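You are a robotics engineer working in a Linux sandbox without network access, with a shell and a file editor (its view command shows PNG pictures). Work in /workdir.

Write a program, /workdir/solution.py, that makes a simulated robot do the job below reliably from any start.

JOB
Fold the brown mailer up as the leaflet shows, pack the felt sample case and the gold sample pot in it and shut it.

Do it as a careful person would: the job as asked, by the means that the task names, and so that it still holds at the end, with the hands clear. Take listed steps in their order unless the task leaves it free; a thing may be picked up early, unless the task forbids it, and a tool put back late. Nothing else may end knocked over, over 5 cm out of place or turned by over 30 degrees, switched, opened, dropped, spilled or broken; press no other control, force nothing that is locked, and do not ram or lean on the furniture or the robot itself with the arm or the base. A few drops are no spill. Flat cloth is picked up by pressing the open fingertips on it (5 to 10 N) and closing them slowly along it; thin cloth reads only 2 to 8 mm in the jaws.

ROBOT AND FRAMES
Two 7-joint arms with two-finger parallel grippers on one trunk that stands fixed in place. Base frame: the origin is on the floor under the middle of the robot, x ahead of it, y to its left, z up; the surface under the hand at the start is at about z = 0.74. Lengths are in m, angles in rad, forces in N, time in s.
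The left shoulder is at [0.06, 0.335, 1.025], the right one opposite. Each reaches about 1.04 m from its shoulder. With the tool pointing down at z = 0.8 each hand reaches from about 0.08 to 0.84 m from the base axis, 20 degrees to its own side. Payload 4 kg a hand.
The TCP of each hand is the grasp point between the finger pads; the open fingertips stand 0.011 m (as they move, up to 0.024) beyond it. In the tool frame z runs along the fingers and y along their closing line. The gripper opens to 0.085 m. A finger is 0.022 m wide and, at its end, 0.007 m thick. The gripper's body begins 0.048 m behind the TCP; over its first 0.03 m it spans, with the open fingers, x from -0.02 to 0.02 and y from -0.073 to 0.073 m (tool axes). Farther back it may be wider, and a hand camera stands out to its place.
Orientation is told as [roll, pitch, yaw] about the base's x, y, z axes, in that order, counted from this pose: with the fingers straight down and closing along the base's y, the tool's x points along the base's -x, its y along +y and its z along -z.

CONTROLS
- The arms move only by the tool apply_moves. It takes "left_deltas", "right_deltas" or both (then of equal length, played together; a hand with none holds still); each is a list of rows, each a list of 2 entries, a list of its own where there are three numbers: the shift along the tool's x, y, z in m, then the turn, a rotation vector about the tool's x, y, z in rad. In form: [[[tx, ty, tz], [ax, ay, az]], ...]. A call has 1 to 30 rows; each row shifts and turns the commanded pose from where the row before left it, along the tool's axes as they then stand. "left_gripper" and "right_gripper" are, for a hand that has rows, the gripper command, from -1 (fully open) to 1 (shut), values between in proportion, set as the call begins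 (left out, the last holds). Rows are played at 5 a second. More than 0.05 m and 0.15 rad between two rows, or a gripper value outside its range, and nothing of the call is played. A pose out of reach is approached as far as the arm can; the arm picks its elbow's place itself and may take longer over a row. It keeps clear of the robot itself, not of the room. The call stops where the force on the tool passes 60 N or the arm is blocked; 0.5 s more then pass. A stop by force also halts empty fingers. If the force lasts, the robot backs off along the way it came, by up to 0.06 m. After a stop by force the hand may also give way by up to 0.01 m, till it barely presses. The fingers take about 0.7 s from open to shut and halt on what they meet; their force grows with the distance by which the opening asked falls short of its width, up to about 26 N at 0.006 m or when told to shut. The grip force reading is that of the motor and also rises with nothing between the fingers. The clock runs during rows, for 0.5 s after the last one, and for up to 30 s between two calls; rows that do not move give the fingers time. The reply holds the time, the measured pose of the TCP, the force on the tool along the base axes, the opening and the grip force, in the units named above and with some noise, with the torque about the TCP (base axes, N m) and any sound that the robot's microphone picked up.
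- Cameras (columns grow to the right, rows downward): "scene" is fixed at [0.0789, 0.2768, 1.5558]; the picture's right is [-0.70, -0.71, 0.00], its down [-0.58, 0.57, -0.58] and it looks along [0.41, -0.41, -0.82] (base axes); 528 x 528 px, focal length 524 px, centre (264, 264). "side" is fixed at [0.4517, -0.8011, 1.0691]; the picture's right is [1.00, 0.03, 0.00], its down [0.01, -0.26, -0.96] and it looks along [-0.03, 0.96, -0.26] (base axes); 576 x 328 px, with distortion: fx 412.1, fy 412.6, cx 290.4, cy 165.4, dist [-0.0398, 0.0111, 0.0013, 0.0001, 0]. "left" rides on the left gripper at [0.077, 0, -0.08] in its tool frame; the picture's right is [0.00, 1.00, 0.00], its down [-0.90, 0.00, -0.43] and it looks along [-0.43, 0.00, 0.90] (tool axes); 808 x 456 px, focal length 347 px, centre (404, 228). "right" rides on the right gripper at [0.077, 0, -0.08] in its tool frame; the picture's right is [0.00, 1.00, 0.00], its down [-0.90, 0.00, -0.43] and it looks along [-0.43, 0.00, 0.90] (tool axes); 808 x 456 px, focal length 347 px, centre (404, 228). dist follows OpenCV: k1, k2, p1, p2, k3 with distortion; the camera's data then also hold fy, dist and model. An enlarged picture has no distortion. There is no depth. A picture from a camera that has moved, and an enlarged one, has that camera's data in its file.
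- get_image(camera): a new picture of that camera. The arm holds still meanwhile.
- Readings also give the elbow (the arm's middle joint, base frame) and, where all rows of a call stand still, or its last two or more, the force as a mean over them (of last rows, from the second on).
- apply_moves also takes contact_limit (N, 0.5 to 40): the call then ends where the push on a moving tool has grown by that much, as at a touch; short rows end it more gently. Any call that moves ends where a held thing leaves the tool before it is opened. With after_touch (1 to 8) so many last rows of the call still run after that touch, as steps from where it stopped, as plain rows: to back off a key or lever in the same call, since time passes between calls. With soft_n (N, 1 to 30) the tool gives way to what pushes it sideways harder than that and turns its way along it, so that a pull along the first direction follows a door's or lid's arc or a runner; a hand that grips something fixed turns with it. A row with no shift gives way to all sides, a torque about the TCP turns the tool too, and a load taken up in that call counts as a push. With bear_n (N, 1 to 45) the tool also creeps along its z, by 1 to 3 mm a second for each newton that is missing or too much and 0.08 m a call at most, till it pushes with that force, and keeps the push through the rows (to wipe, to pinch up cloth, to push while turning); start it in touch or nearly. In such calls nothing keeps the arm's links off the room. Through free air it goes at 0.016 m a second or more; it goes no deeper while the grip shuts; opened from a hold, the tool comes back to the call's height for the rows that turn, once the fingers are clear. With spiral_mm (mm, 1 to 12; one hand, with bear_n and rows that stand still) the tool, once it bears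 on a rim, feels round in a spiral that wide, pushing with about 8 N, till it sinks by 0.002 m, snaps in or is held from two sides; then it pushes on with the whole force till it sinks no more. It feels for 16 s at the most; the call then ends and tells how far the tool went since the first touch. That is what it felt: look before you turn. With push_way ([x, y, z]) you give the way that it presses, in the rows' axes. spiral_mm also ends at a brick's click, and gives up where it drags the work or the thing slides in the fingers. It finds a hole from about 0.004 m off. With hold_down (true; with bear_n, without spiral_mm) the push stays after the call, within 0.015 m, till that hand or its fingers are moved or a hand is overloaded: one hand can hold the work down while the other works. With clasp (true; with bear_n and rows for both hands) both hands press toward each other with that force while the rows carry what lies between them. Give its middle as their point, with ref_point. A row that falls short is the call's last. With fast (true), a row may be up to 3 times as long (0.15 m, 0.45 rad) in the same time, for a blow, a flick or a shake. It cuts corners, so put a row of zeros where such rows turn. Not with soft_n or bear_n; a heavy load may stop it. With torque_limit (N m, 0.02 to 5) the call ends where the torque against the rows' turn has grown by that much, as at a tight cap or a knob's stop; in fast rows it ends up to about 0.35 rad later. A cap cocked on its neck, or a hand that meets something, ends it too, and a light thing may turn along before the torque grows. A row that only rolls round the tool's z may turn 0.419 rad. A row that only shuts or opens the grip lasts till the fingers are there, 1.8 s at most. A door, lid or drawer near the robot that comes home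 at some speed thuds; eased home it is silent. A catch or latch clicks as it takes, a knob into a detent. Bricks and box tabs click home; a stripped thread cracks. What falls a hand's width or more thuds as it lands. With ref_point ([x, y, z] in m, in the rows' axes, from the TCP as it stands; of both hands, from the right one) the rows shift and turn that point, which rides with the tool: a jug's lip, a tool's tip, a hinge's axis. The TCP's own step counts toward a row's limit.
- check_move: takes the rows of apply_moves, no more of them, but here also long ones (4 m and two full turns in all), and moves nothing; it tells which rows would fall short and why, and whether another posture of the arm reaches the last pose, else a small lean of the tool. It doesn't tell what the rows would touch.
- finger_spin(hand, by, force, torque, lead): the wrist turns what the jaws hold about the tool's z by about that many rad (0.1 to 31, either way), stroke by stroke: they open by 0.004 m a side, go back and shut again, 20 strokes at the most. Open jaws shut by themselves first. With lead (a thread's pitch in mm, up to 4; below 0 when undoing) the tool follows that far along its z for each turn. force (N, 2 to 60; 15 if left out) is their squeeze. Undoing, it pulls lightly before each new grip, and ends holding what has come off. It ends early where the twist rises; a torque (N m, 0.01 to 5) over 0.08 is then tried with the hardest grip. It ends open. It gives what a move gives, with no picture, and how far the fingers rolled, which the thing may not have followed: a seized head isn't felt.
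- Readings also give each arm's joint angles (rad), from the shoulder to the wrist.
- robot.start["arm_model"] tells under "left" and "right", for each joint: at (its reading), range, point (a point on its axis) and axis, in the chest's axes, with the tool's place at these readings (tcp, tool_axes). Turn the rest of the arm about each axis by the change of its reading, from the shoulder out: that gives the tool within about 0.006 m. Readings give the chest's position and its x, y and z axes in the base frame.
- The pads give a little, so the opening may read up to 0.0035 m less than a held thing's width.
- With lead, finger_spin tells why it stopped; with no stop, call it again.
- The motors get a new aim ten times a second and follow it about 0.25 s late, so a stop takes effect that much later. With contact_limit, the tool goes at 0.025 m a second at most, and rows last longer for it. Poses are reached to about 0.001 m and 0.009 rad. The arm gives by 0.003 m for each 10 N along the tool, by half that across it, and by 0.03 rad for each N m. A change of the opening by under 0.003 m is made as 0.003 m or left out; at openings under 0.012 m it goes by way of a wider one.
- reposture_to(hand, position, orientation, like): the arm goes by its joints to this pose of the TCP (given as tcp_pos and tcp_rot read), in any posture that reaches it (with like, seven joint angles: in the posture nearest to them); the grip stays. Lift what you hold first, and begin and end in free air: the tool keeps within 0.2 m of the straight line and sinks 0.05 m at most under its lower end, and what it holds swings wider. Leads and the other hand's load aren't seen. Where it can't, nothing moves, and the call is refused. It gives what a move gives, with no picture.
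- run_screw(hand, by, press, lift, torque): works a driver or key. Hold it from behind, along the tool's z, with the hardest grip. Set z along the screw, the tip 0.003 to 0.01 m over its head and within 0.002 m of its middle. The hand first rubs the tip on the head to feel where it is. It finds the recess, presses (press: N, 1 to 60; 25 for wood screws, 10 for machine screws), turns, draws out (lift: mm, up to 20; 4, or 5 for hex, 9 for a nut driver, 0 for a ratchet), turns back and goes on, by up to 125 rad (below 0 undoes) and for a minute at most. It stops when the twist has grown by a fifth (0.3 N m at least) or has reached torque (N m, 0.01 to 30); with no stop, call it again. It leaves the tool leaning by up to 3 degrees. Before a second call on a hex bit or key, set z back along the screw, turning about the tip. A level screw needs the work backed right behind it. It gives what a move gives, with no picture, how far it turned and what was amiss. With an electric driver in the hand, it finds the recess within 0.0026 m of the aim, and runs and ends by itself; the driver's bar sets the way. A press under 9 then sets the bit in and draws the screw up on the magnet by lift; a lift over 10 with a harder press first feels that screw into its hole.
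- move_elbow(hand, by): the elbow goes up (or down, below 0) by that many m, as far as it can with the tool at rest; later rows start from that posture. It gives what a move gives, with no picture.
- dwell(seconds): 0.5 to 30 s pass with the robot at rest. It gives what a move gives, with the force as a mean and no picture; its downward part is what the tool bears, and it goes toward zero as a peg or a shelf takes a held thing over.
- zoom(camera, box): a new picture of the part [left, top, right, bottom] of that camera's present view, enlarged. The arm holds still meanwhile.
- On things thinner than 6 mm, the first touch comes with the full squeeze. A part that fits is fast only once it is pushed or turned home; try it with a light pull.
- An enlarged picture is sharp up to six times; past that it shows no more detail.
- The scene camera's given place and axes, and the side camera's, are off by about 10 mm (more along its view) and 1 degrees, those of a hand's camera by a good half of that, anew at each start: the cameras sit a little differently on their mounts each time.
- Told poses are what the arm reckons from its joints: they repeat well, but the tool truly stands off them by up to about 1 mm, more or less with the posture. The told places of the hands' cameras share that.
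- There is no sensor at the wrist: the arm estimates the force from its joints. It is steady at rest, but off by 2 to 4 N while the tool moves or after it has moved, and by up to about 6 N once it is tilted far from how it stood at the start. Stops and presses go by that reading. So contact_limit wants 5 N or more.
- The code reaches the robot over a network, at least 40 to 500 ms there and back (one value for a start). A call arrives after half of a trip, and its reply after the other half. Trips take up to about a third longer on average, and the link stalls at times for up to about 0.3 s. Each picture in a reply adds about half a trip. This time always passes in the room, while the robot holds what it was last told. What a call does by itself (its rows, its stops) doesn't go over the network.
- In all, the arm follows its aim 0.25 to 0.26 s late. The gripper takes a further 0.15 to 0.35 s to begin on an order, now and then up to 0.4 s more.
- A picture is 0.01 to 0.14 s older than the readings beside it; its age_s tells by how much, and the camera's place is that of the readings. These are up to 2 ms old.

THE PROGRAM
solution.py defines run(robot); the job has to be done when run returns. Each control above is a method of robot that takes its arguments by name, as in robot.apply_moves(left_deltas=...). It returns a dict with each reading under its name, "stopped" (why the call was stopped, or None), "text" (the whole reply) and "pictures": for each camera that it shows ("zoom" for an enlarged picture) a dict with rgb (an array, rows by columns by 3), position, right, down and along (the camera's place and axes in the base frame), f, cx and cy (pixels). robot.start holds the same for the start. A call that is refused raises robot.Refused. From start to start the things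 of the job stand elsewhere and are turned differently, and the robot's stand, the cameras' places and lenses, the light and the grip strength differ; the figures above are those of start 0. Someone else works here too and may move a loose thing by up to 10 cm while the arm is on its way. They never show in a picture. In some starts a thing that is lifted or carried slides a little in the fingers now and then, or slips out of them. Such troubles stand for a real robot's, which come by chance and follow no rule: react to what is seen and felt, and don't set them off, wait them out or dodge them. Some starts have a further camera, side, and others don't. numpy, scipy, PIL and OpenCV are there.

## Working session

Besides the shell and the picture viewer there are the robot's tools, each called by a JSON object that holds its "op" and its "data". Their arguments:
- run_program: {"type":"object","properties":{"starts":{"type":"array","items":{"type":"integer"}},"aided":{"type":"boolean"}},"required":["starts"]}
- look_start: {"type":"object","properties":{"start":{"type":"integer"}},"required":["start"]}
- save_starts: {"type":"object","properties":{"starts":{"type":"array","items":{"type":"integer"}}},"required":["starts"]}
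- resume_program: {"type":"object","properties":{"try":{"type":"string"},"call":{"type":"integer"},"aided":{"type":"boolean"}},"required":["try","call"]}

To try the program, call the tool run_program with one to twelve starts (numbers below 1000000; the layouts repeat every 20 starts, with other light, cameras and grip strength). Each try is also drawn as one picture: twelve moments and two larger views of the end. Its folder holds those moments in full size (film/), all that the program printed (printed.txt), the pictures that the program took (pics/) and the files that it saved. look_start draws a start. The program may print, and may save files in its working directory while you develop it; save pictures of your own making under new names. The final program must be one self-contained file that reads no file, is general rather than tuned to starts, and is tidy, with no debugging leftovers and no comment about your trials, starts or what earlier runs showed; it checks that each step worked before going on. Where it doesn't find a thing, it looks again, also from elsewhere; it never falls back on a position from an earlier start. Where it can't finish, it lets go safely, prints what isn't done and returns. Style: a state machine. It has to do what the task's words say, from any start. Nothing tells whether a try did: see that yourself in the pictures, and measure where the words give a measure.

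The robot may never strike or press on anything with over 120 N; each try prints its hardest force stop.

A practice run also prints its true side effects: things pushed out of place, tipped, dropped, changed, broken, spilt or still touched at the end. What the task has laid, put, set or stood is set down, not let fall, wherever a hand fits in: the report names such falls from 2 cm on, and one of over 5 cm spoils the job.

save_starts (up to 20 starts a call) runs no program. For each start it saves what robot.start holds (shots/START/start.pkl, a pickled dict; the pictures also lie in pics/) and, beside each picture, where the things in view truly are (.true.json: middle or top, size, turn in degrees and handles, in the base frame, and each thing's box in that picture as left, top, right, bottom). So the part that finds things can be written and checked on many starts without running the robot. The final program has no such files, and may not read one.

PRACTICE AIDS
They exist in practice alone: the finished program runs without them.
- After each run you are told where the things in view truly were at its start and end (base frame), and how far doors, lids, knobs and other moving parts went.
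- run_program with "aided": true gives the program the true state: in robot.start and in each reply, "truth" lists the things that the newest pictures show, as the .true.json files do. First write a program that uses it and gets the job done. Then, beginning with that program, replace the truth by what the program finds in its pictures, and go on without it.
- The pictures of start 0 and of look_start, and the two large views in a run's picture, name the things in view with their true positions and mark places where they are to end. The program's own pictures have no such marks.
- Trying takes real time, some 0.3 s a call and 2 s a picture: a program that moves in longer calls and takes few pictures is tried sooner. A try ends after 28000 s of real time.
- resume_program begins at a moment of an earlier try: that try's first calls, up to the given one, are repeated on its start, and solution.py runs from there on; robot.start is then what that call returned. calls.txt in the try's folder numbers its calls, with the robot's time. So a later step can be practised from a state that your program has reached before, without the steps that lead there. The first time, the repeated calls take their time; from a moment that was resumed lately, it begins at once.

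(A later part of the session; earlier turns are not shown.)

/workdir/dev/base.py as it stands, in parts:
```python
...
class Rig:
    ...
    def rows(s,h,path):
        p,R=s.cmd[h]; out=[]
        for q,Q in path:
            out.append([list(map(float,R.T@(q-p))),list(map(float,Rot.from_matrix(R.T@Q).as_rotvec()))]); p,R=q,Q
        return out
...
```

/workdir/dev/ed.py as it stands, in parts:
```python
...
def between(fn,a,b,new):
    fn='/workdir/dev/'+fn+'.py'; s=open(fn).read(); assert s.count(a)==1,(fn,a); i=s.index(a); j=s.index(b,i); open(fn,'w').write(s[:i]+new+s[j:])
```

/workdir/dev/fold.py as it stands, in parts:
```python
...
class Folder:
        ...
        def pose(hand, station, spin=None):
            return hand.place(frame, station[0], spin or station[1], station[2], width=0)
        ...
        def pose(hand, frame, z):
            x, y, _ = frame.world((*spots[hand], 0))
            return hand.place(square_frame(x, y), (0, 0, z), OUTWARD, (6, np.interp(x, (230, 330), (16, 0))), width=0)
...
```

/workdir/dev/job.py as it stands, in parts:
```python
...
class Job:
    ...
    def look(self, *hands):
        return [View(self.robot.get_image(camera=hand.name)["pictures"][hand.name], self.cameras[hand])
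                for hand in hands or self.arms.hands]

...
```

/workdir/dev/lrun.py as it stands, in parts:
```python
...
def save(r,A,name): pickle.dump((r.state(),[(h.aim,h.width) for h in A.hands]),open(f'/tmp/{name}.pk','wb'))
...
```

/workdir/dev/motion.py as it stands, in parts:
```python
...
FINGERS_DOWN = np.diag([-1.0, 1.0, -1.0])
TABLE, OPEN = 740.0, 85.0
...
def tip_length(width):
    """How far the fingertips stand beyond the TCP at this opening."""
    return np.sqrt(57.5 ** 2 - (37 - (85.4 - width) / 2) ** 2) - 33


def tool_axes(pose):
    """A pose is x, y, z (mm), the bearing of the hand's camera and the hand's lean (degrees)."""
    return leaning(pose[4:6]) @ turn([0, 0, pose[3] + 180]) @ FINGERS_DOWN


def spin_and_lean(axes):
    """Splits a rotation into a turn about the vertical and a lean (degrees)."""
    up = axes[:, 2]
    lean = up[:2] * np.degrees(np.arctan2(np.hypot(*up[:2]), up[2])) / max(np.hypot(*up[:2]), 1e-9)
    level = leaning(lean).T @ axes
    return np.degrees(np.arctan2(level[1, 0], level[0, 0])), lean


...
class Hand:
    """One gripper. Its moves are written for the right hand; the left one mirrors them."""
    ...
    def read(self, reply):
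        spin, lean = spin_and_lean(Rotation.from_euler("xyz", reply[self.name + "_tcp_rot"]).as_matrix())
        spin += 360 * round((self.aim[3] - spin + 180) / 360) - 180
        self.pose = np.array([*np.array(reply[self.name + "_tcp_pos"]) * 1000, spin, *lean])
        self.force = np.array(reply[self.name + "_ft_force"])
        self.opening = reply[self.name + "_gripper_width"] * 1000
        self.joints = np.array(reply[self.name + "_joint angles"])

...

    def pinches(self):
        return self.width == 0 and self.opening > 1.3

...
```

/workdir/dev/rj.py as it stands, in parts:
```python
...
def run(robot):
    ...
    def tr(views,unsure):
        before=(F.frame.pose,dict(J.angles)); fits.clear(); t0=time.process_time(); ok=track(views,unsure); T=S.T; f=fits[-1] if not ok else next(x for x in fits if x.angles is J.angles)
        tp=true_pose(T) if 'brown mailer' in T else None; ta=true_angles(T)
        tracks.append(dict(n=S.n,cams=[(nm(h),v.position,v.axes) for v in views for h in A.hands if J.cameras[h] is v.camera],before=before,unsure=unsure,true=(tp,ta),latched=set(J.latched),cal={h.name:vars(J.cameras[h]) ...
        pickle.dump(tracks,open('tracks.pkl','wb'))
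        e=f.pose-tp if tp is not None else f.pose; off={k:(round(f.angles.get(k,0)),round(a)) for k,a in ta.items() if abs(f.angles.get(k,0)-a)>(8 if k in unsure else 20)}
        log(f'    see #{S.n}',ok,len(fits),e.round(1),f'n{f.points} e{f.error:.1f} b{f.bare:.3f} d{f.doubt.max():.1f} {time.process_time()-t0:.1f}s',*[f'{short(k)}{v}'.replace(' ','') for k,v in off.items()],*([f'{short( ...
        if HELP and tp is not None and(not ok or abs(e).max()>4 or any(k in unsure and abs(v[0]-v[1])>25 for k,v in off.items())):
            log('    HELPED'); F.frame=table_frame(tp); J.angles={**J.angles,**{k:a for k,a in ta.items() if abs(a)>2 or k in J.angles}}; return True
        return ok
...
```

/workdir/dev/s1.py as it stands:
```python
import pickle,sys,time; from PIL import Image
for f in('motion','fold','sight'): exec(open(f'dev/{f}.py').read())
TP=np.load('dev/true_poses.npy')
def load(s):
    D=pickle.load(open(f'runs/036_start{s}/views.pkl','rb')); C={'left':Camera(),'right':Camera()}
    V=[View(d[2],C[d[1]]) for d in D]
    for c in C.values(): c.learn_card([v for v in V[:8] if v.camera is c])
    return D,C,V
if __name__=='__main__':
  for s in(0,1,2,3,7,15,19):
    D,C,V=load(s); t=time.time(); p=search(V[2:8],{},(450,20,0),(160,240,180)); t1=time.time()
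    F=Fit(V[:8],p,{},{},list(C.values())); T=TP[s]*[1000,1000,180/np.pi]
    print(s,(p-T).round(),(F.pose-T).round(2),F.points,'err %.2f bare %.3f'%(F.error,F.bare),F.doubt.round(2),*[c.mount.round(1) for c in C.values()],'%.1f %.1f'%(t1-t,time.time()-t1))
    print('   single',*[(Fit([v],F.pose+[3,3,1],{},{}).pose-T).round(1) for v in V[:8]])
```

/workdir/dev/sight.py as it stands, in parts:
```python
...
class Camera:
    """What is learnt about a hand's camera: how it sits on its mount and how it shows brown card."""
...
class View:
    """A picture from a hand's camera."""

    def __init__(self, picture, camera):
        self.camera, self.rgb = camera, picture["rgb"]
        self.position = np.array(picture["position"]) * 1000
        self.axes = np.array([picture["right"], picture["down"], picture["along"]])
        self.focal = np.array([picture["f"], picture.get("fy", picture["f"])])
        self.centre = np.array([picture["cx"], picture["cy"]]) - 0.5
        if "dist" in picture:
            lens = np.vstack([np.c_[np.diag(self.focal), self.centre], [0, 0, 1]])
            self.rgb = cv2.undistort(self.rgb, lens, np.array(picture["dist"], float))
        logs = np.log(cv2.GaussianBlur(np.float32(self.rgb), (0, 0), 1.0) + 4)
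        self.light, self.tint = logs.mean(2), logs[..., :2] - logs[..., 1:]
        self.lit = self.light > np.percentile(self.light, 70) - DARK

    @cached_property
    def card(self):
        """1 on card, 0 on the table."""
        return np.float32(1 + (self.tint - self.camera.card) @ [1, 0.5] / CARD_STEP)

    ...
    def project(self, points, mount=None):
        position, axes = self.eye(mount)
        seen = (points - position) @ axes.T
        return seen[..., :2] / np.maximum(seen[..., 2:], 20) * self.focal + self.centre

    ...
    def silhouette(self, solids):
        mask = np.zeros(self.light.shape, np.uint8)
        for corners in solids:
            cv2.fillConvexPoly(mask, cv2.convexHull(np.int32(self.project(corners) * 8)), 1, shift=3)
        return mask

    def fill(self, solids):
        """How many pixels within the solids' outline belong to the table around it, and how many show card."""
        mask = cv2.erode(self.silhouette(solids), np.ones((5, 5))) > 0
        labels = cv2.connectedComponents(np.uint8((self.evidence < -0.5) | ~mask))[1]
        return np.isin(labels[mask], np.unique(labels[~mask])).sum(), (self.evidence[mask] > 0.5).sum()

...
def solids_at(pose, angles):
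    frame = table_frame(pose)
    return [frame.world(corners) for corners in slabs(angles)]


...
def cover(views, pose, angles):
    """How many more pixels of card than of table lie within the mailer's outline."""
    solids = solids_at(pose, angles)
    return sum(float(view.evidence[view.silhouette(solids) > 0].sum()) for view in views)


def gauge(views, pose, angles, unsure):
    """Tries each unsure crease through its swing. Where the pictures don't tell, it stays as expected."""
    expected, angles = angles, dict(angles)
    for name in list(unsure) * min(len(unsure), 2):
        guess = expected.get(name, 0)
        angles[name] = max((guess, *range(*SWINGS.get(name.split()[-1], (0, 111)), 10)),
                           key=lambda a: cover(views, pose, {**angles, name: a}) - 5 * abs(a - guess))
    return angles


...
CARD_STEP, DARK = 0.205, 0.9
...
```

```bash
cd /workdir && cat dev/s4.py dev/s3.py; ls runs/038_start120 runs/038_start120/pics | head -60; cat dev/ik.py
```

```text
exec(open('dev/s1.py').read().split("if __name__")[0])
import json,glob,os
ims=[]; L,R=Hand('left'),Hand('right')
for s in range(20):
    T={t['name']:t for f in glob.glob(f'shots/{s}/pics/*.true.json') for t in json.load(open(f))['things']}
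    tc,tp=[np.array([*np.array(T[k]['centre'][:2])*1000,T[k]['yaw']]) for k in('felt sample case','gold sample pot')]; m=TP[s]*[1000,1000,180/np.pi]
    if os.path.exists(f'runs/036_start{s}/views.pkl'): D,C,V=load(s); V=V[:8]
    else:
        P=pickle.load(open(f'shots/{s}/start.pkl','rb'))['pictures']; C={h:Camera() for h in('left','right')}; V=[View(P[h],C[h]) for h in C]
        for v in V: v.camera.learn_card([v])
    Fit(V,m,{},{},list(C.values())); ch=Chart(V,m,[tc,tp]); a,b=ch.places(); sw=ch.swept(m,a,b)
    im=np.zeros((*ch.SIZE,3),'uint8'); im[ch.room>0]=(90,140,90); im[sw==0]+=np.uint8((110,50,0)); o=[]
    for t,r,ot,h in((tc,36,tp,L),(tp,22,tc,R)):
        cv2.circle(im,[int(q) for q in ch.index(t[:2])[::-1]],r//5,(255,255,255),-1); g=sw[ch.index(t[:2])]-r; o.append(round(g))
        if g<10: p=ch.parking(sw,t,r,ot,h); o.append((p.astype(int).tolist(),round(ch.margin[ch.index(p)]))); cv2.circle(im,[int(q) for q in ch.index(p)[::-1]],r//5,(255,0,0),-1)
    print(s,len(V),ch.near,a.pose[:2],b.pose[0],o); im=cv2.resize(im[::-1,::-1],None,fx=1.35,fy=1.35); cv2.putText(im,str(s),(3,18),0,.6,(255,255,0),2); ims.append(im)
Image.fromarray(np.vstack([np.hstack(ims[i:i+4]) for i in range(0,20,4)])).save('t.png')
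exec(open('dev/s1.py').read().split("if __name__")[0])
cal=pickle.load(open('/tmp/cal.pk','rb')); ims=[]
for s in(0,1,2,3,7,15,19):
    D,C,V=load(s)
    for h,c in C.items(): c.mount=cal[s][0][h][0]
    T={t['name']:t for d in D for t in d[3]}; tc,tp=[np.array([*np.array(T[k]['centre'][:2])*1000,T[k]['yaw']]) for k in('felt sample case','gold sample pot')]
    F=Frame(tc[0],tc[1],0,tc[2]); v=V[8]; red,yel=np.moveaxis(v.tint-v.camera.card,2,0)
    for o in patches(v,(yel>.17)&(red<.2)&(red>-.15),17): m,sd,a=cv2.minAreaRect(o); print('  field',F.local((*m,0)).round(1),np.round(sd,1))
    w=lambda e:str(np.r_[e[:2],(e[2]+90)%180-90].round().astype(int))
    print(s,'case',*[w(r-tc) if (r:=find_case(v)) is not None else '-' for v in V]); print('  pot',*[(r-tp)[:2].round().astype(int) if (r:=find_pot(v)) is not None else '-' for v in V])
    ch=Chart(V[:8],cal[s][1],[tc,tp]); im=cv2.applyColorMap(np.uint8(np.clip(ch.room*2,0,255)),cv2.COLORMAP_VIRIDIS)[...,::-1].copy(); im[ch.room==0]=0
    for p in(tc,tp,cal[s][1]): cv2.circle(im,[int(q) for q in ch.index(p[:2])[::-1]],4,(255,0,0),-1)
    im[::20,::2]=128; im[::2,10::20]=128
    ims.append(cv2.resize(im[::-1,::-1],None,fx=1.8,fy=1.8,interpolation=cv2.INTER_NEAREST))
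ims+=[ims[0]*0]*2; Image.fromarray(np.vstack([np.hstack(ims[i:i+3]) for i in(0,3,6)])).save('t.png')
runs/038_start120:
calls.txt
film
film.png
log.txt
pics
printed.txt
sheet.jpg
solution.py
state0.pkl
state1.pkl
state10.pkl
state11.pkl
state12.pkl
state13.pkl
state14.pkl
state15.pkl
state2.pkl
state3.pkl
state4.pkl
state5.pkl
state6.pkl
state7.pkl
state8.pkl
state9.pkl
tracks.pkl

runs/038_start120/pics:
000_left.json
000_left.png
000_right.json
000_right.png
000_scene.json
000_scene.png
000_side.json
000_side.png
001_left.json
001_left.png
002_right.json
002_right.png
005_left.json
005_left.png
006_right.json
006_right.png
014_left.json
014_left.png
015_right.json
015_right.png
020_left.json
020_left.png
021_right.json
021_right.png
024_right.json
024_right.png
030_side.json
030_side.png
031_zoom.json
031_zoom.png
038_right.json
038_right.png
import numpy as np,pickle
from scipy.spatial.transform import Rotation as Rot
AM=pickle.load(open('/workdir/shots/0/start.pkl','rb'))['arm_model']
def rod(a,t):
    K=np.array([[0,-a[2],a[1]],[a[2],0,-a[0]],[-a[1],a[0],0]]); return np.eye(3)+np.sin(t)*K+(1-np.cos(t))*K@K
class Arm:
    def __init__(s,h):
        m=AM[h]; s.at=np.array(m['at']); s.q=s.at.copy(); s.rng=np.array(m['range']); s.pt=np.array(m['point'])+[0,0,1.025]; s.ax=np.array(m['axis']); s.ax/=np.linalg.norm(s.ax,axis=1)[:,None]
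        s.tcp=np.array(m['tcp'])+[0,0,1.025]; s.R=Rot.from_matrix(np.array(m['tool_axes'])).as_matrix()
    def fk(s,q):
        R=np.eye(3);t=np.zeros(3);P=[];A=[]
        for i in range(7):
            P.append(R@s.pt[i]+t);A.append(R@s.ax[i]); r=rod(s.ax[i],q[i]-s.at[i]); t=t+R@(s.pt[i]-r@s.pt[i]); R=R@r
        return R@s.tcp+t,R@s.R,np.array(P),np.array(A)
    def follow(s,p,R,n=6,k0=0.1):
        for k in range(n):
            c,C,P,A=s.fk(s.q); J=np.vstack([np.cross(A,c-P).T,0.3*A.T]); e=np.r_[p-c,0.3*Rot.from_matrix(R@C.T).as_rotvec()]
            lo,hi=s.q-s.rng[:,0],s.rng[:,1]-s.q
            g=np.maximum(0.45-lo,0)-np.maximum(0.45-hi,0)
            W=np.ones(7)
            for _ in range(2):
                Jw=J*W; Ji=Jw.T@np.linalg.inv(Jw@Jw.T+1e-5*np.eye(6)); dq=W*(Ji@e+(np.eye(7)-Ji@Jw)@g*k0*(k>0 or 0)*(s.moving if k else 0))
                W[(s.q+dq<s.rng[:,0])|(s.q+dq>s.rng[:,1])]=0
            if k==0: s.moving=min(1.2,np.linalg.norm(e)/0.01)
            s.q=np.clip(s.q+np.clip(dq,-.2,.2),*s.rng.T)
        c,C,P,A=s.fk(s.q); s.P=P
        return np.linalg.norm(p-c)+0.3*Rot.from_matrix(R@C.T).magnitude()
    def swivel(s,d):
        c,C,P,A=s.fk(s.q); J=np.vstack([np.cross(A,c-P).T,0.3*A.T]); n=np.linalg.svd(J)[2][-1]
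        v=np.cross(A[:3],P[3]-P[:3]).T@n[:3]; q=s.q.copy()
        s.q=s.q+n*0.03*np.sign(v@d); r=s.rng; s.rng=r*[[2,2]]; s.rng[3]=[-1,4]; s.follow(c,C,3,0); s.rng=r
        if (s.q<r[:,0]).any() or (s.q>r[:,1]).any() or (s.P[3]-P[3])@d<=0: s.q=q; s.P=P; return False
        return True
```

```bash
cd /workdir && cat > dev/v1.py <<'EOF'
"""offline tracks: helpers"""
import sys,pickle,json,glob,os; sys.path.insert(0,'dev')
for _f in('motion','fold','sight','job'): exec(compile(open(f'dev/{_f}.py').read(),f'dev/{_f}.py','exec'))
from PIL import Image
def tracks(run): return pickle.load(open(f'runs/{run}/tracks.pkl','rb'))
_idx={}
def pics(run):
    if run not in _idx: _idx[run]=[(f,json.load(open(f))) for f in sorted(glob.glob(f'runs/{run}/pics/*.json')) if f.endswith(('_left.json','_right.json'))]
    return _idx[run]
def views(run,t):
    C={h:Camera() for h in t['cal']}
    for h in C: vars(C[h]).update(t['cal'][h])
    V=[]
    for h,p,a in t['cams']:
        f,j=max(((f,j) for f,j in pics(run) if f.endswith(h+'.json') and int(os.path.basename(f)[:3])<=t['n'] and np.linalg.norm(np.array(j['position'])*1000-p)<0.6),key=lambda x:x[0])
        V.append(View({**j,'rgb':np.array(Image.open(f[:-4]+'png').convert('RGB'))},C[h]))
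    return V
def draw(v,pose,ang,ev=False):
    im=np.clip(v.rgb*(120/np.median(v.rgb)),0,255).astype('uint8') if not ev else np.uint8(np.dstack([127+127*v.evidence]*3))
    for c in solids_at(pose,ang):
        p=v.project(c); n=len(p)//2; cv2.polylines(im,[np.int32(p[n:]*8)],True,(255,0,0),1,cv2.LINE_AA,3)
    return im
if __name__=='__main__':
    run=sys.argv[1]; rows=[]
    for t in tracks(run):
        if str(t['n']) in sys.argv[2:]:
            V=views(run,t); tp,ta=t['true']; ta={**t['before'][1],**ta}
            for v in V[-2:]: rows.append(np.hstack([draw(v,tp,ta),draw(v,tp,ta,True)]))
    Image.fromarray(np.vstack(rows)).save('t.png')
EOF
cat runs/038_start120/pics/001_left.json | head -30; python dev/v1.py 038_start120 415 437
```

```text
{"position": [0.4526, 0.1242, 1.0885], "right": [0.0014, 1.0, 0.0018], "down": [0.9019, -0.002, 0.432], "along": [0.432, 0.001, -0.9019], "f": 347.3, "cx": 404.0, "cy": 228.0, "age_s": 0.021}Traceback (most recent call last):
  File "/workdir/dev/v1.py", line 27, in <module>
    V=views(run,t); tp,ta=t['true']; ta={**t['before'][1],**ta}
  File "/workdir/dev/v1.py", line 15, in views
    f,j=max(((f,j) for f,j in pics(run) if f.endswith(h+'.json') and int(os.path.basename(f)[:3])<=t['n'] and np.linalg.norm(np.array(j['position'])*1000-p)<0.6),key=lambda x:x[0])
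        ~~~^^^^^^^^^^^^^^^^^^^^^^^^^^^^^^^^^^^^^^^^^^^^^^^^^^^^^^^^^^^^^^^^^^^^^^^^^^^^^^^^^^^^^^^^^^^^^^^^^^^^^^^^^^^^^^^^^^^^^^^^^^^^^^^^^^^^^^^^^^^^^^^^^^^^^^^^^^^^^^^^^^^^^^^^^
ValueError: max() iterable argument is empty
```

View /workdir/t.png

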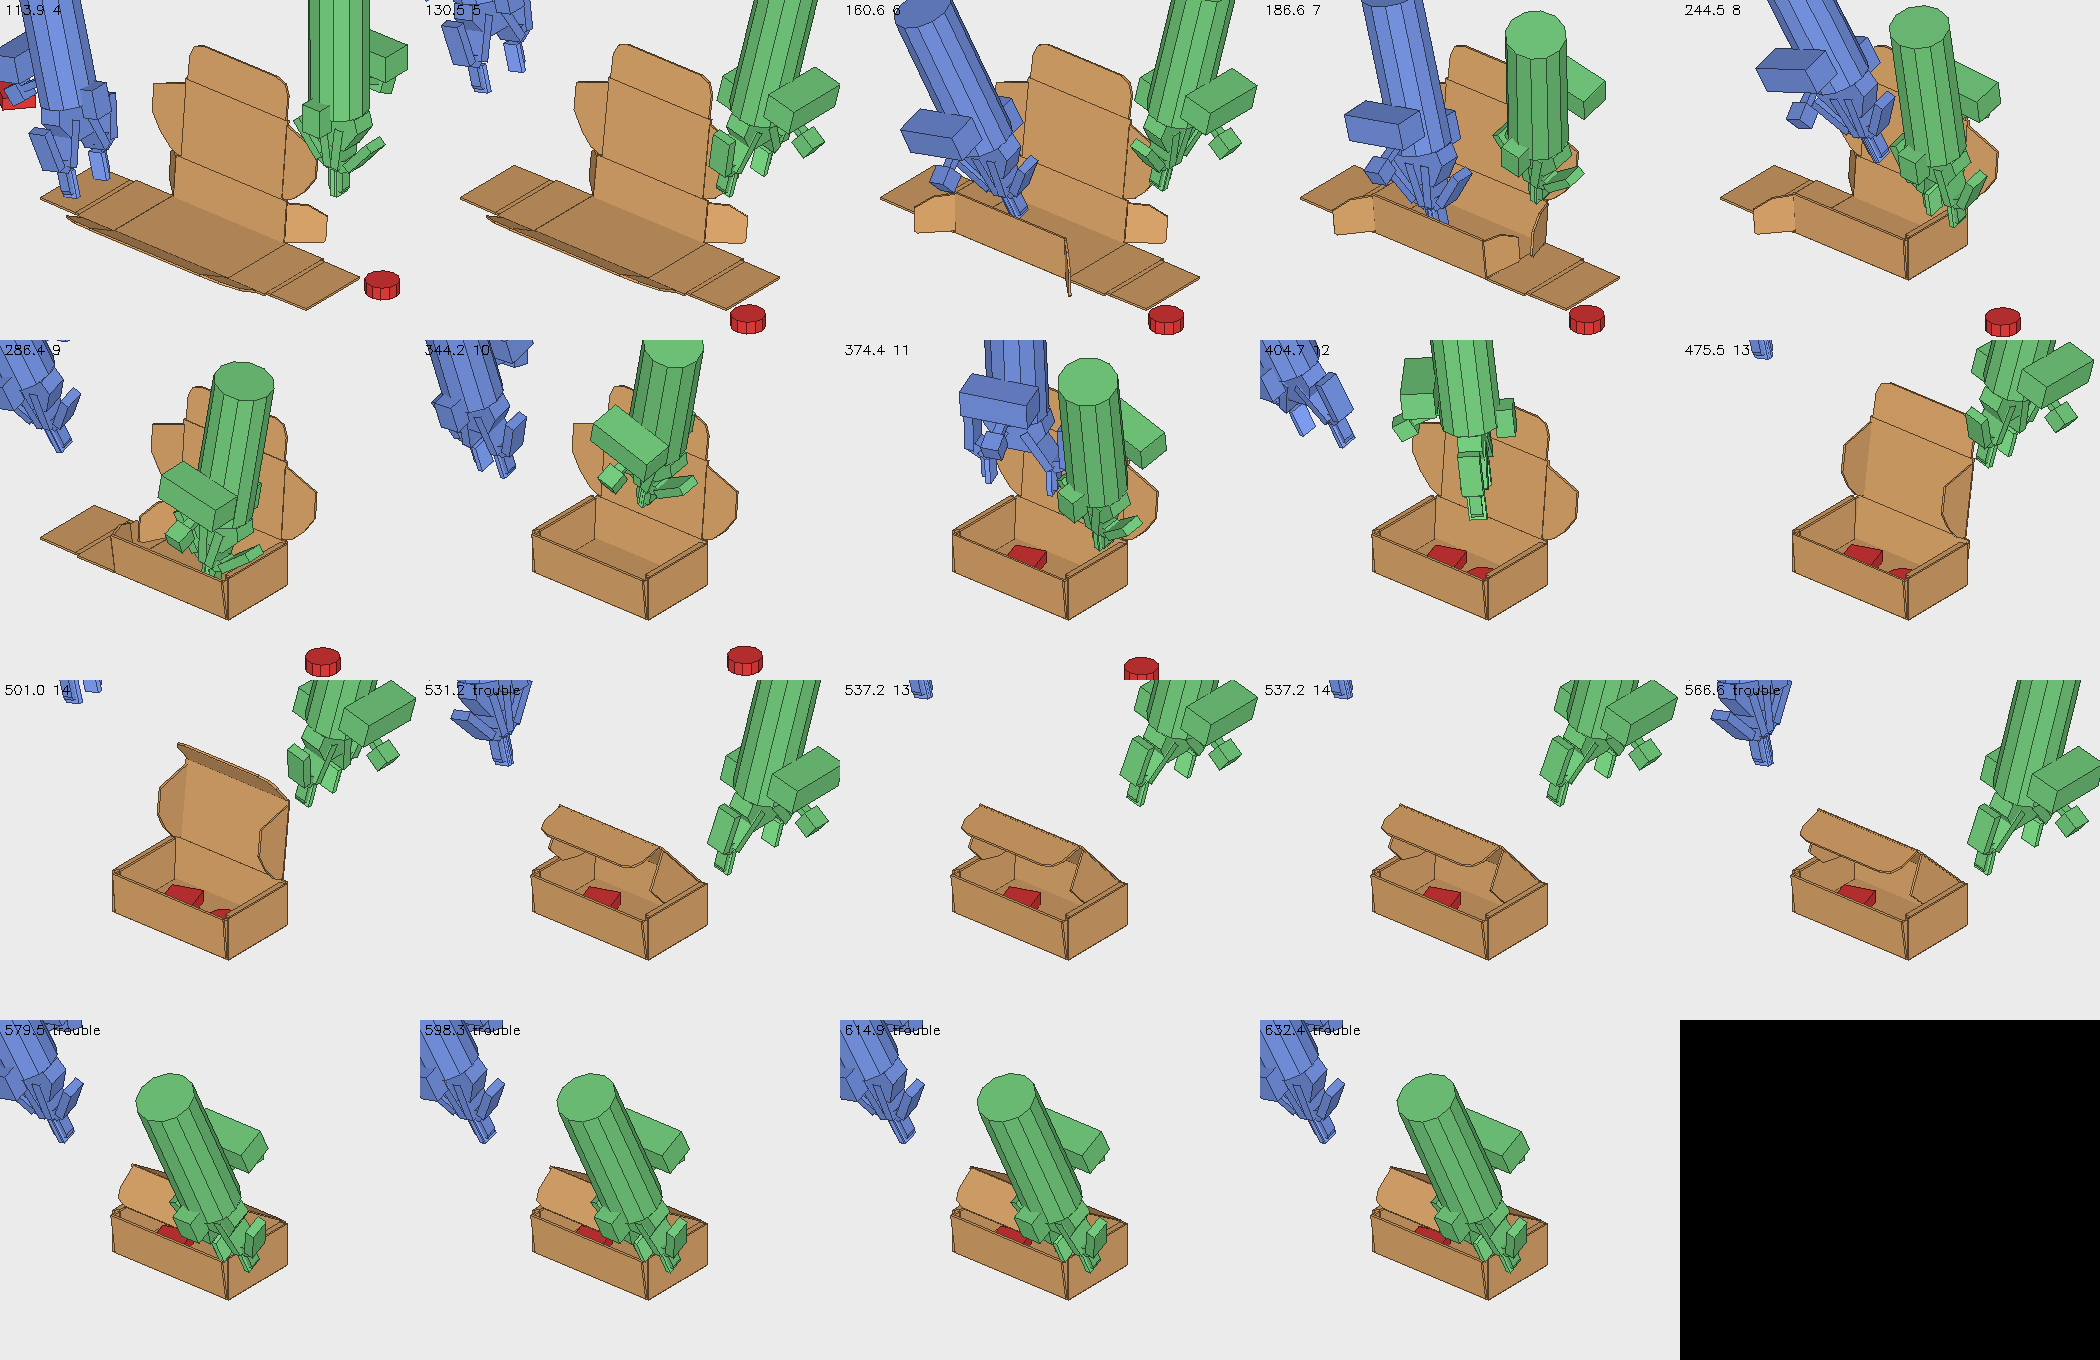

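```bash
cd /workdir && ls runs/038_start120/pics | grep png | tr '\n' ' '; python - <<'EOF'
exec(open('/workdir/dev/v1.py').read().split("if __name__")[0])
for t in tracks('038_start120'):
    if t['n']>400: print(t['n'],[(h,p.round(1)) for h,p,a in t['cams']])
for f,j in pics('038_start120')[-14:]: print(f,j['position'])
EOF
```

```text
000_left.png 000_right.png 000_scene.png 000_side.png 001_left.png 002_right.png 005_left.png 006_right.png 014_left.png 015_right.png 020_left.png 021_right.png 024_right.png 030_side.png 031_zoom.png 038_right.png 041_right.png 053_right.png 063_left.png 076_left.png 086_left.png 087_right.png 097_left.png 098_right.png 100_left.png 101_right.png 106_left.png 107_right.png 116_left.png 117_right.png 125_left.png 126_right.png 154_left.png 155_right.png 167_left.png 168_right.png 169_zoom.png 176_left.png 177_right.png 187_left.png 188_right.png 195_left.png 196_right.png 200_left.png 201_right.png 212_left.png 213_right.png 221_left.png 222_right.png 231_left.png 232_right.png 233_left.png 234_right.png 289_zoom.png 299_left.png 300_right.png 305_left.png 306_right.png 319_left.png 320_right.png 321_left.png 322_right.png 370_zoom.png 374_left.png 375_right.png 376_left.png 377_right.png 381_left.png 388_left.png 389_right.png 397_left.png 398_zoom.png 406_left.png 407_right.png 408_left.png 409_right.png 411_right.png 417_left.png 418_right.png 427_right.png 428_zoom.png 433_left.png 434_right.png 437_left.png 438_right.png 449_left.png 450_right.png 464_left.png 465_right.png 466_zoom.png 467_left.png 468_right.png 471_left.png 472_right.png 487_left.png 488_right.png 489_zoom.png 493_left.png 494_right.png 499_left.png 500_right.png 515_left.png 516_right.png 521_left.png 522_right.png 523_zoom.png 401 [('left', array([ 439. ,  146.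 , 1008.8])), ('right', array([ 451.9, -259.6, 1009.4]))]
415 [('left', array([ 447. ,  234.2, 1070.1])), ('right', array([ 471.6, -347.2, 1069.5]))]
418 [('left', array([ 447. ,  234.3, 1070. ])), ('right', array([ 471.7, -347.2, 1069.6]))]
422 [('left', array([ 437.3,  145.4, 1008.8])), ('right', array([ 471.7, -347.1, 1069.6]))]
437 [('left', array([ 448.6,  235.4, 1069.4])), ('right', array([ 472.6, -346.8, 1069.6]))]
443 [('left', array([ 437.2,  145.9, 1009.2])), ('right', array([ 472.7, -346.8, 1069.6]))]
449 [('left', array([621.5,  47.4, 837. ])), ('right', array([ 472.6, -346.9, 1069.5]))]
464 [('left', array([445.1, 239.3, 971.7])), ('right', array([ 476.1, -351.2,  971.3]))]
470 [('left', array([445.3, 238.9, 972. ])), ('right', array([ 488. , -350.1,  970.3]))]
runs/038_start120/pics/467_left.json [0.447, 0.2343, 1.07]
runs/038_start120/pics/468_right.json [0.4717, -0.3472, 1.0696]
runs/038_start120/pics/471_left.json [0.4373, 0.1454, 1.0088]
runs/038_start120/pics/472_right.json [0.4717, -0.3471, 1.0696]
runs/038_start120/pics/487_left.json [0.4486, 0.2354, 1.0694]
runs/038_start120/pics/488_right.json [0.4726, -0.3468, 1.0696]
runs/038_start120/pics/493_left.json [0.4372, 0.1459, 1.0092]
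runs/038_start120/pics/494_right.json [0.4727, -0.3468, 1.0696]
runs/038_start120/pics/499_left.json [0.6215, 0.0474, 0.837]
runs/038_start120/pics/500_right.json [0.4726, -0.3469, 1.0695]
runs/038_start120/pics/515_left.json [0.4451, 0.2393, 0.9717]
runs/038_start120/pics/516_right.json [0.4761, -0.3512, 0.9713]
runs/038_start120/pics/521_left.json [0.4453, 0.2389, 0.972]
runs/038_start120/pics/522_right.json [0.488, -0.3501, 0.9703]
```

```bash
cd /workdir && wc -l runs/038_start120/calls.txt; sed -n '1,40p' runs/038_start120/calls.txt | cut -c1-120; tail -5 runs/038_start120/calls.txt| cut -c1-120
```

```text
471 runs/038_start120/calls.txt
1 0.2 s get_image
2 0.6 s get_image
3 2.1 s move_elbow
4 3.6 s apply_moves
5 3.9 s get_image
6 4.2 s get_image
7 6.1 s apply_moves
8 8.1 s apply_moves
9 10.0 s apply_moves
10 12.1 s apply_moves
11 13.2 s apply_moves
12 13.4 s get_image
13 13.8 s get_image
14 14.9 s reposture_to
15 16.9 s apply_moves
16 19.2 s apply_moves
17 19.4 s get_image
18 19.8 s get_image
19 31.8 s apply_moves
20 32.0 s get_image
21 33.3 s apply_moves
22 35.5 s apply_moves
23 38.0 s apply_moves
24 39.2 s apply_moves
25 39.4 s get_image
26 39.8 s zoom
27 41.2 s apply_moves
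28 43.0 s apply_moves
29 44.3 s apply_moves
30 46.1 s apply_moves
31 48.8 s apply_moves
32 49.0 s get_image
33 50.5 s apply_moves
34 50.8 s get_image
35 52.1 s apply_moves
36 54.2 s apply_moves
37 56.4 s apply_moves
38 57.5 s apply_moves
39 58.5 s apply_moves
40 60.4 s apply_moves
467 796.3 s apply_moves
468 798.1 s apply_moves
469 798.3 s get_image
470 798.7 s get_image
471 799.9 s zoom
```

```bash
cd /workdir && python - <<'EOF'
import sys; sys.path.insert(0,'dev'); from ed import *
between('v1','def pics(run):','def views','''def pics(run):
    if run not in _idx:
        calls=[int(l.split()[0]) for l in open(f'runs/{run}/calls.txt') if 'get_image' in l]
        fs=[f for f in sorted(glob.glob(f'runs/{run}/pics/*.json'),key=lambda f:int(os.path.basename(f).split('_')[0])) if not os.path.basename(f).startswith('000') and 'zoom' not in f and 'true' not in f]
        _idx[run]=[(n,f,json.load(open(f))) for n,f in zip(calls[::-1],fs[::-1])]
    return _idx[run]
''')
between('v1','        f,j=max(','        V.append','''        n,f,j=max(((n,f,j) for n,f,j in pics(run) if f.endswith(h+'.json') and n<=t['n'] and np.linalg.norm(np.array(j['position'])*1000-p)<0.6),key=lambda x:x[0])
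''')
EOF
python dev/v1.py 038_start120 415 437
```

```text
(no output)
```

View /workdir/t.png

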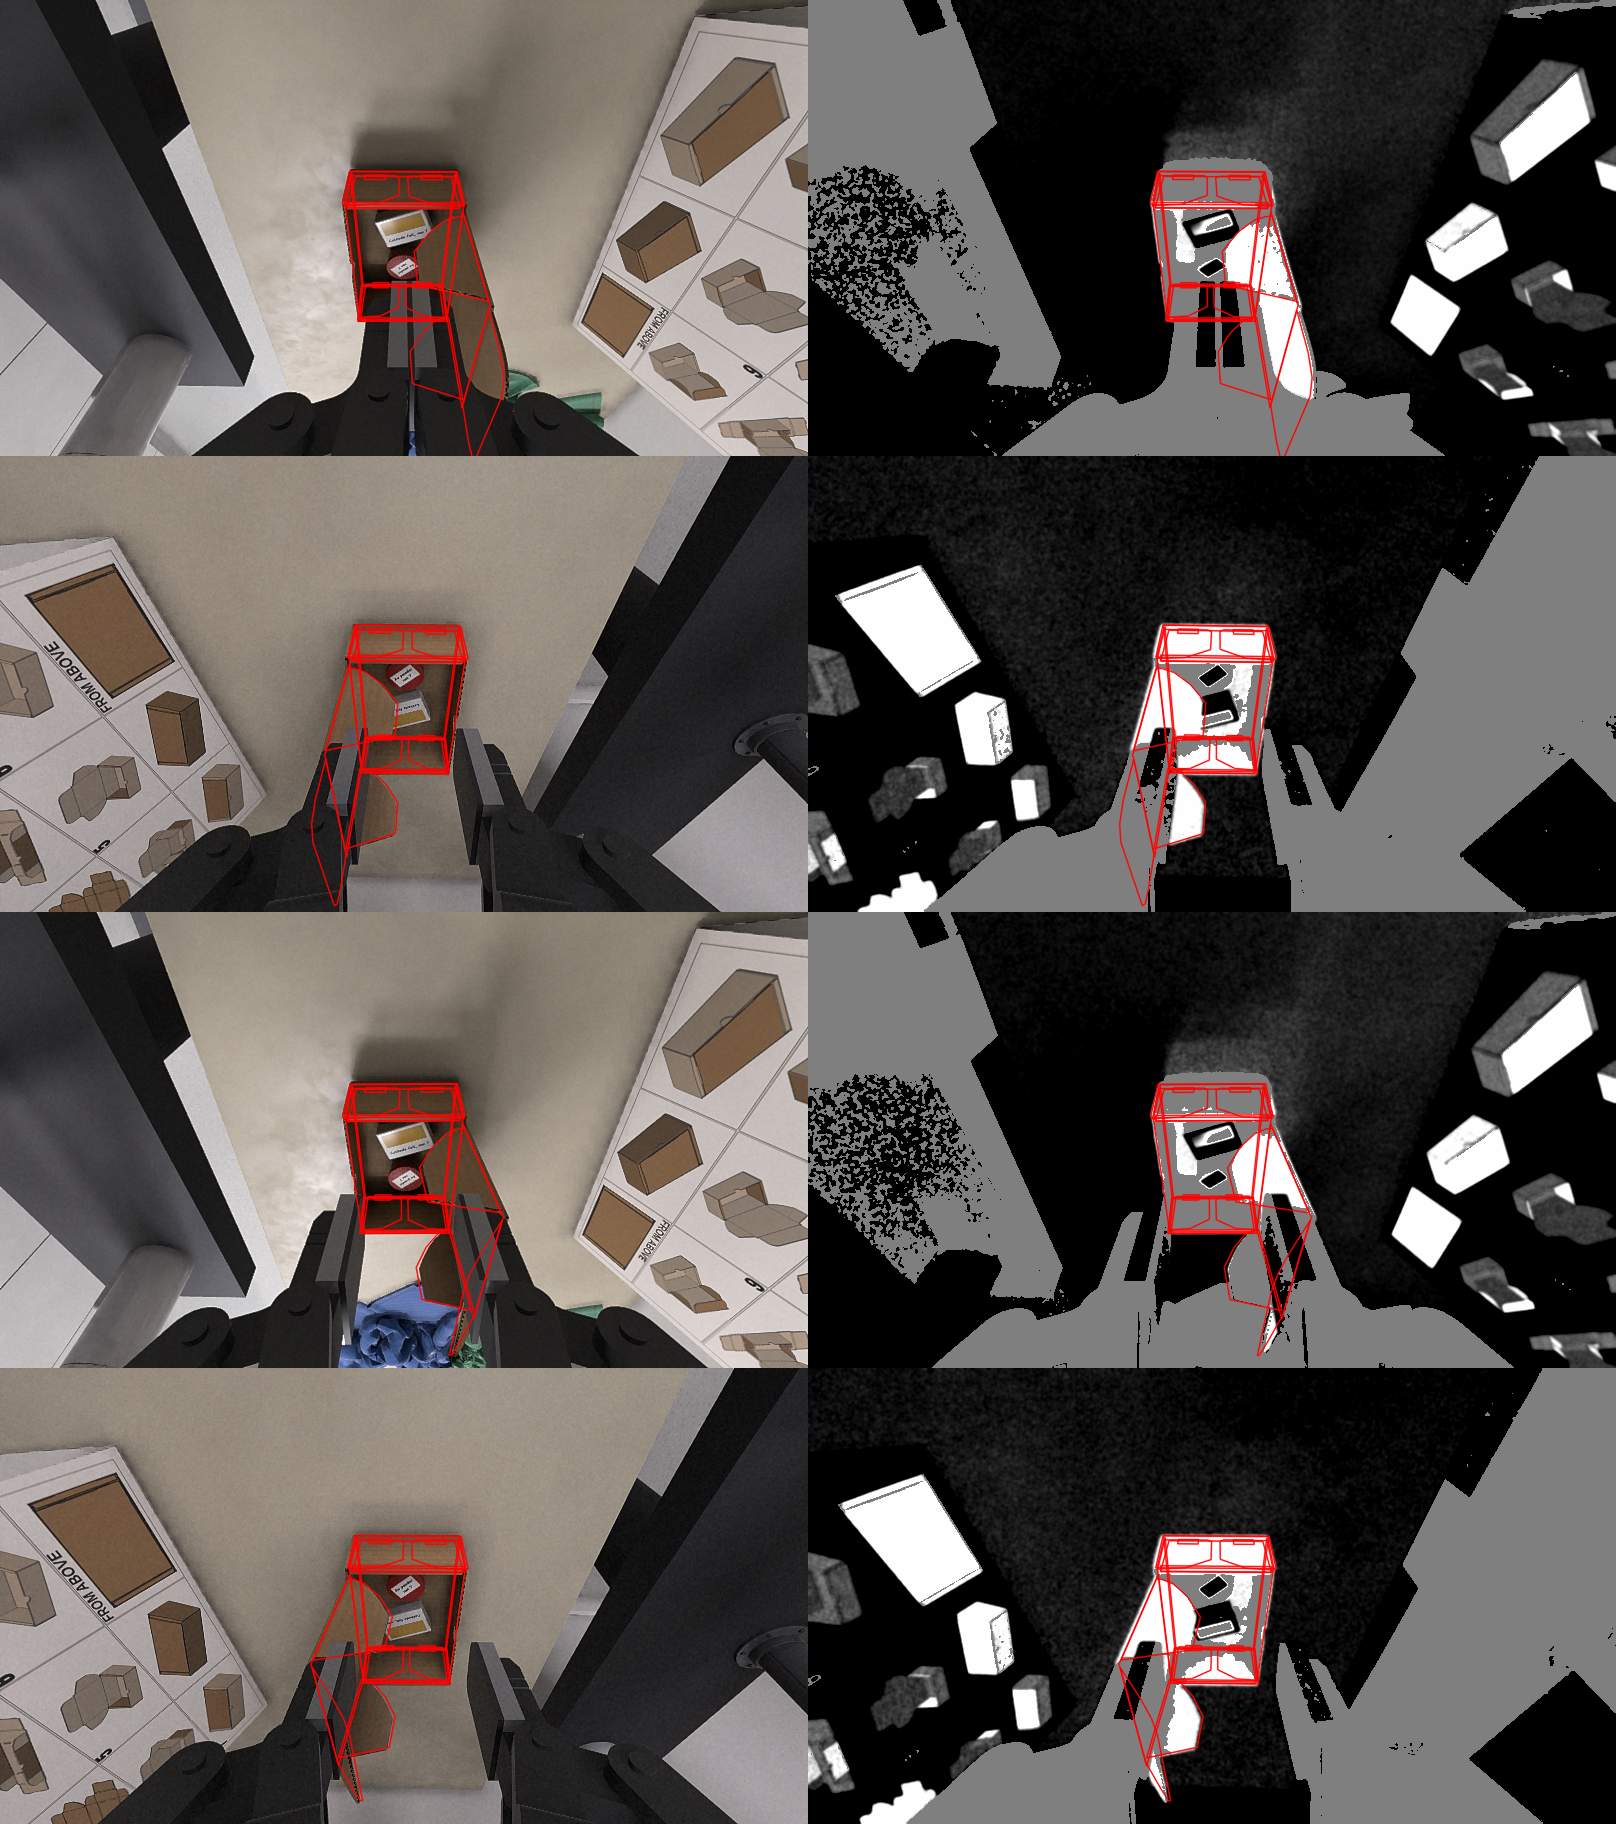

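```bash
cd /workdir && python dev/v1.py 038_start120 449 470
```

```text
(no output)
```

View /workdir/t.png

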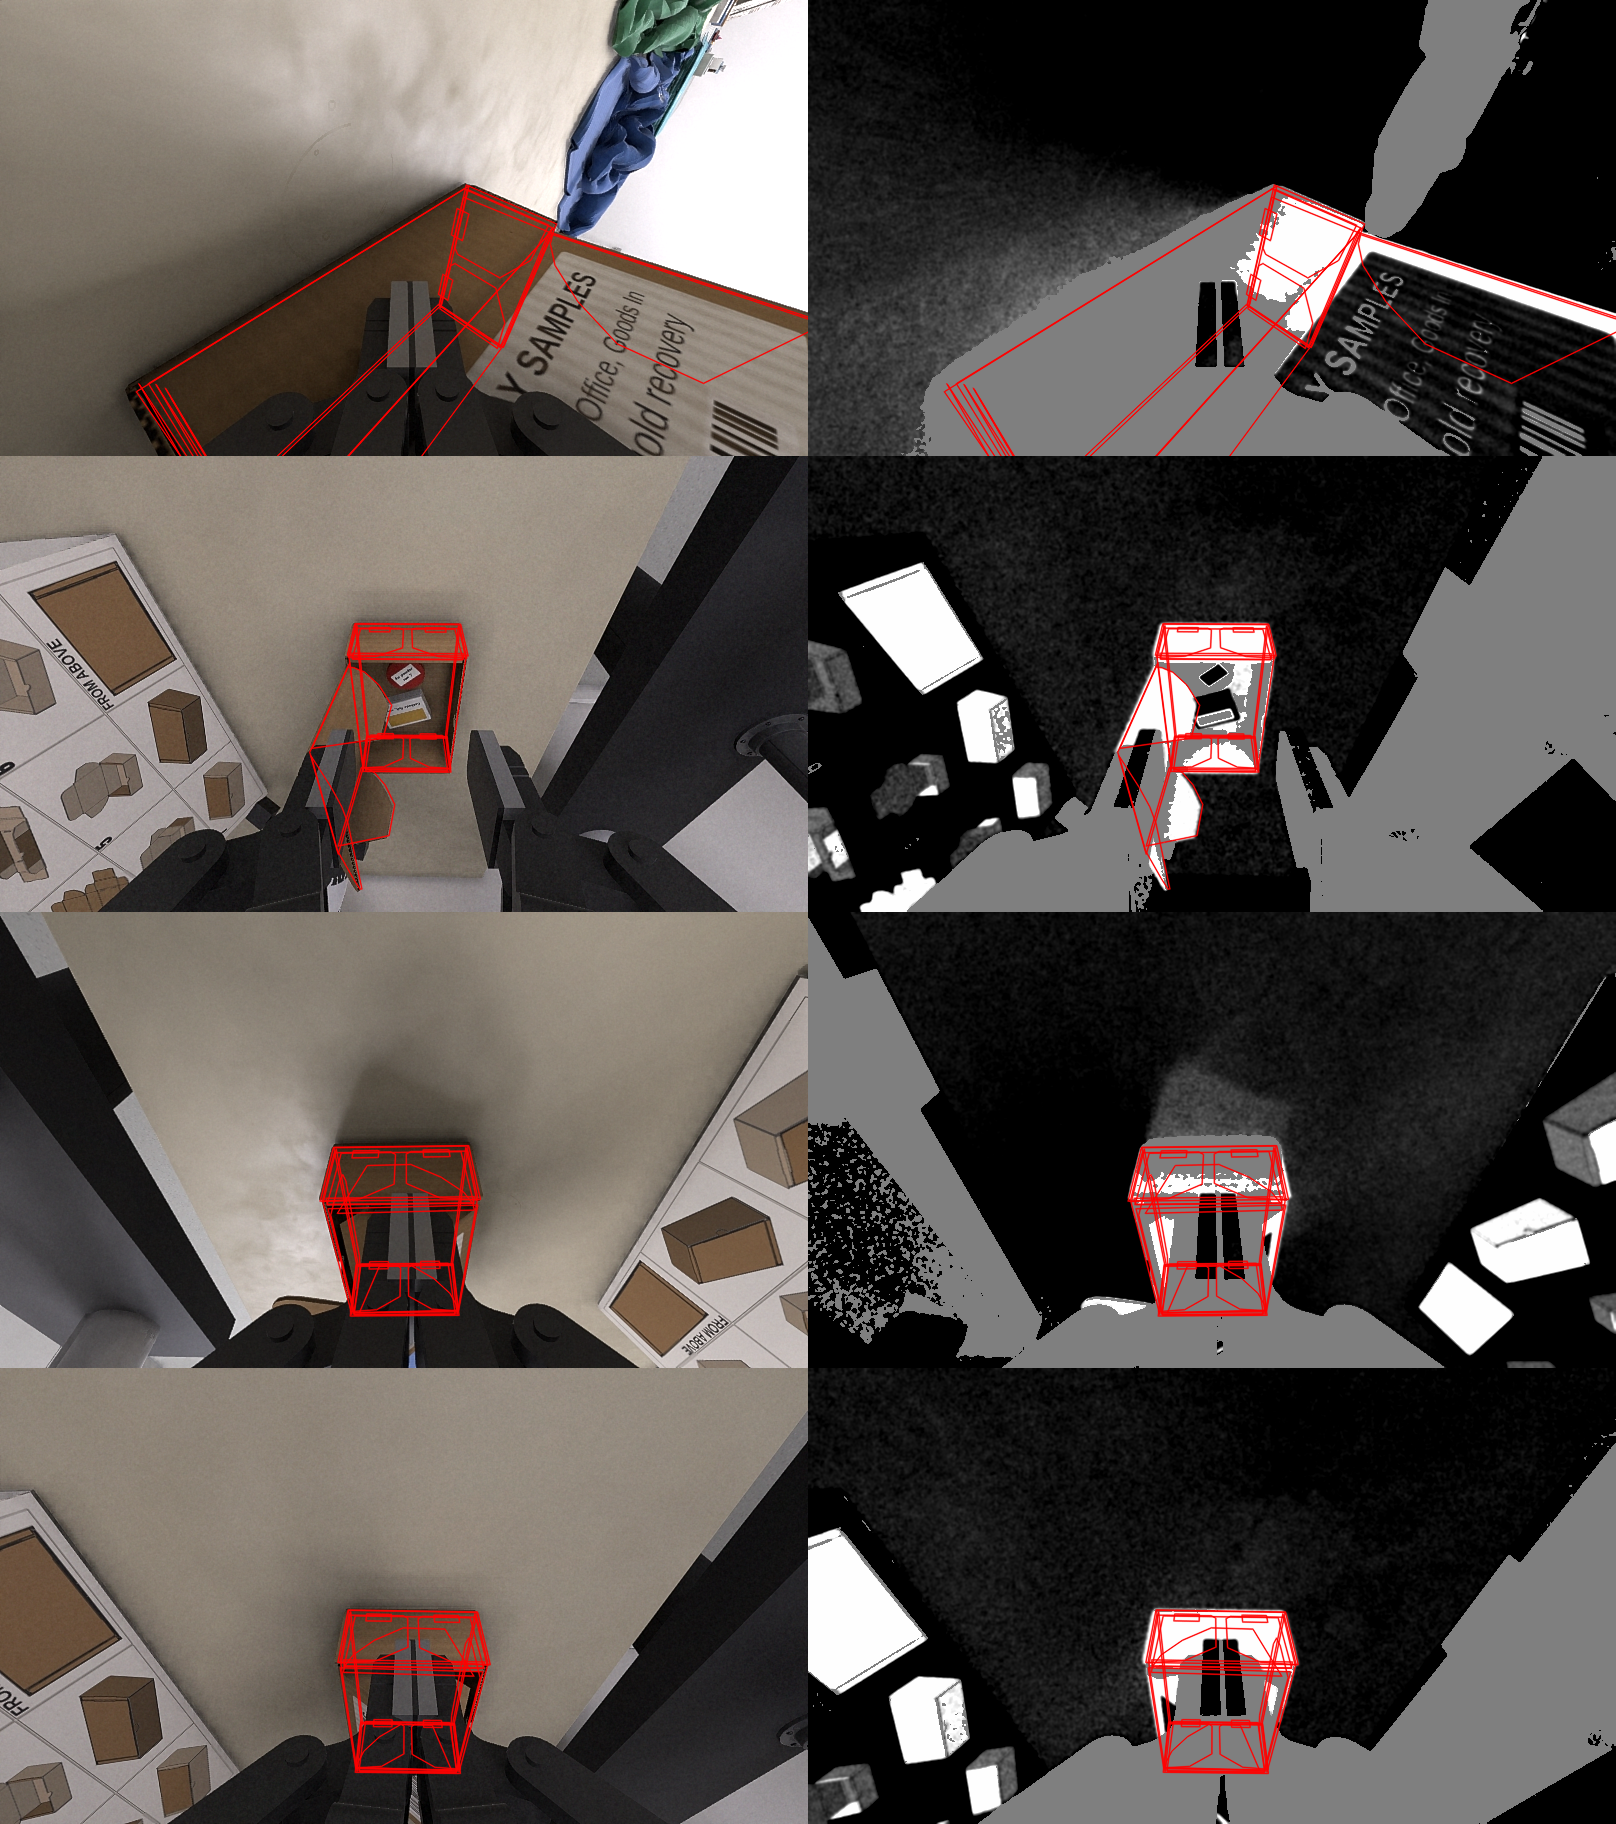

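```bash
cd /workdir && cp dev/{motion,fold,sight,job}.py dev/old/ && python - <<'EOF'
import sys; sys.path.insert(0,'dev'); from ed import *
sub('motion','''    def pinches(self):''','''    def pads(self):
        """The corners of the two finger pads, with a margin."""
        half, tip = self.opening / 2, tip_length(min(self.opening, OPEN))
        corners = np.array([(x, half + y, tip + z) for x in (-13, 13) for y in (-2.5, 10) for z in (3, -42)])
        return [self.pose[:3] + corners * (1, k, 1) @ tool_axes(self.pose).T for k in (1, -1)]

    def pinches(self):''')
sub('sight','''    """A picture from a hand's camera."""

    def __init__(self, picture, camera):''','''    """A picture from a hand's camera. Dark parts and the hand's grey pads tell nothing."""

    def __init__(self, picture, camera, pads):''')
sub('sight','''        self.lit = self.light > np.percentile(self.light, 70) - DARK
''','''        self.lit = (self.light > np.percentile(self.light, 70) - DARK) & (self.silhouette(pads) == 0)
''')
between('sight','''    solids = solids_at(pose, angles)
    return sum(float''','''

def gauge''','''    solids = solids_at(pose, angles)
    return -sum(np.subtract(*view.fill(solids)) for view in views)
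''')
sub('job','''self.cameras[hand])
                for hand''','''self.cameras[hand], hand.pads())
                for hand''')
sub('v1','''        V.append(View({**j,'rgb':np.array(Image.open(f[:-4]+'png').convert('RGB'))},C[h]))''','''        P={**j,'rgb':np.array(Image.open(f[:-4]+'png').convert('RGB'))}; v=View(P,C[h],[]); H=Hand(h)
        cam=np.array([[0,1,0],[-.9019,0,-.432],[-.432,0,.9019]]); R=v.axes.T@cam; sp,le=spin_and_lean(R@FINGERS_DOWN.T); H.pose=np.array([*(v.position-R@[77,0,-80]),sp-180,*le])
        def sc(w):
            H.opening=w; m=v.silhouette(H.pads())>0; tip=tip_length(w)
            b=[H.pose[:3]+np.array([(x,k*(w/2+y),tip+z) for x in(-8,8) for y in(7.5,12) for z in(-8,-36)])@R.T for k in(1,-1)]
            g=[H.pose[:3]+np.array([(11,k*(w/2+y),tip+z) for y in(1,5.5) for z in(-3,-34)])@R.T for k in(1,-1)]
            G=v.silhouette(g)>0; return v.light[G].mean()-v.light[(v.silhouette(b)>0)&~G].mean()-2*v.light[G].std()-3*abs(v.card[G].mean()+.3)*.2
        H.opening=t['open'][h] if 'open' in t else max((0,3,10,14,24,30,40,48,52,60,63,76,85),key=sc); V.append(View(P,C[h],H.pads()))''')
sub('rj',"latched=set(J.latched),","latched=set(J.latched),open={h.name:h.opening for h in A.hands},")
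EOF
python dev/v1.py 038_start120 197 437
```

```text
(no output)
```

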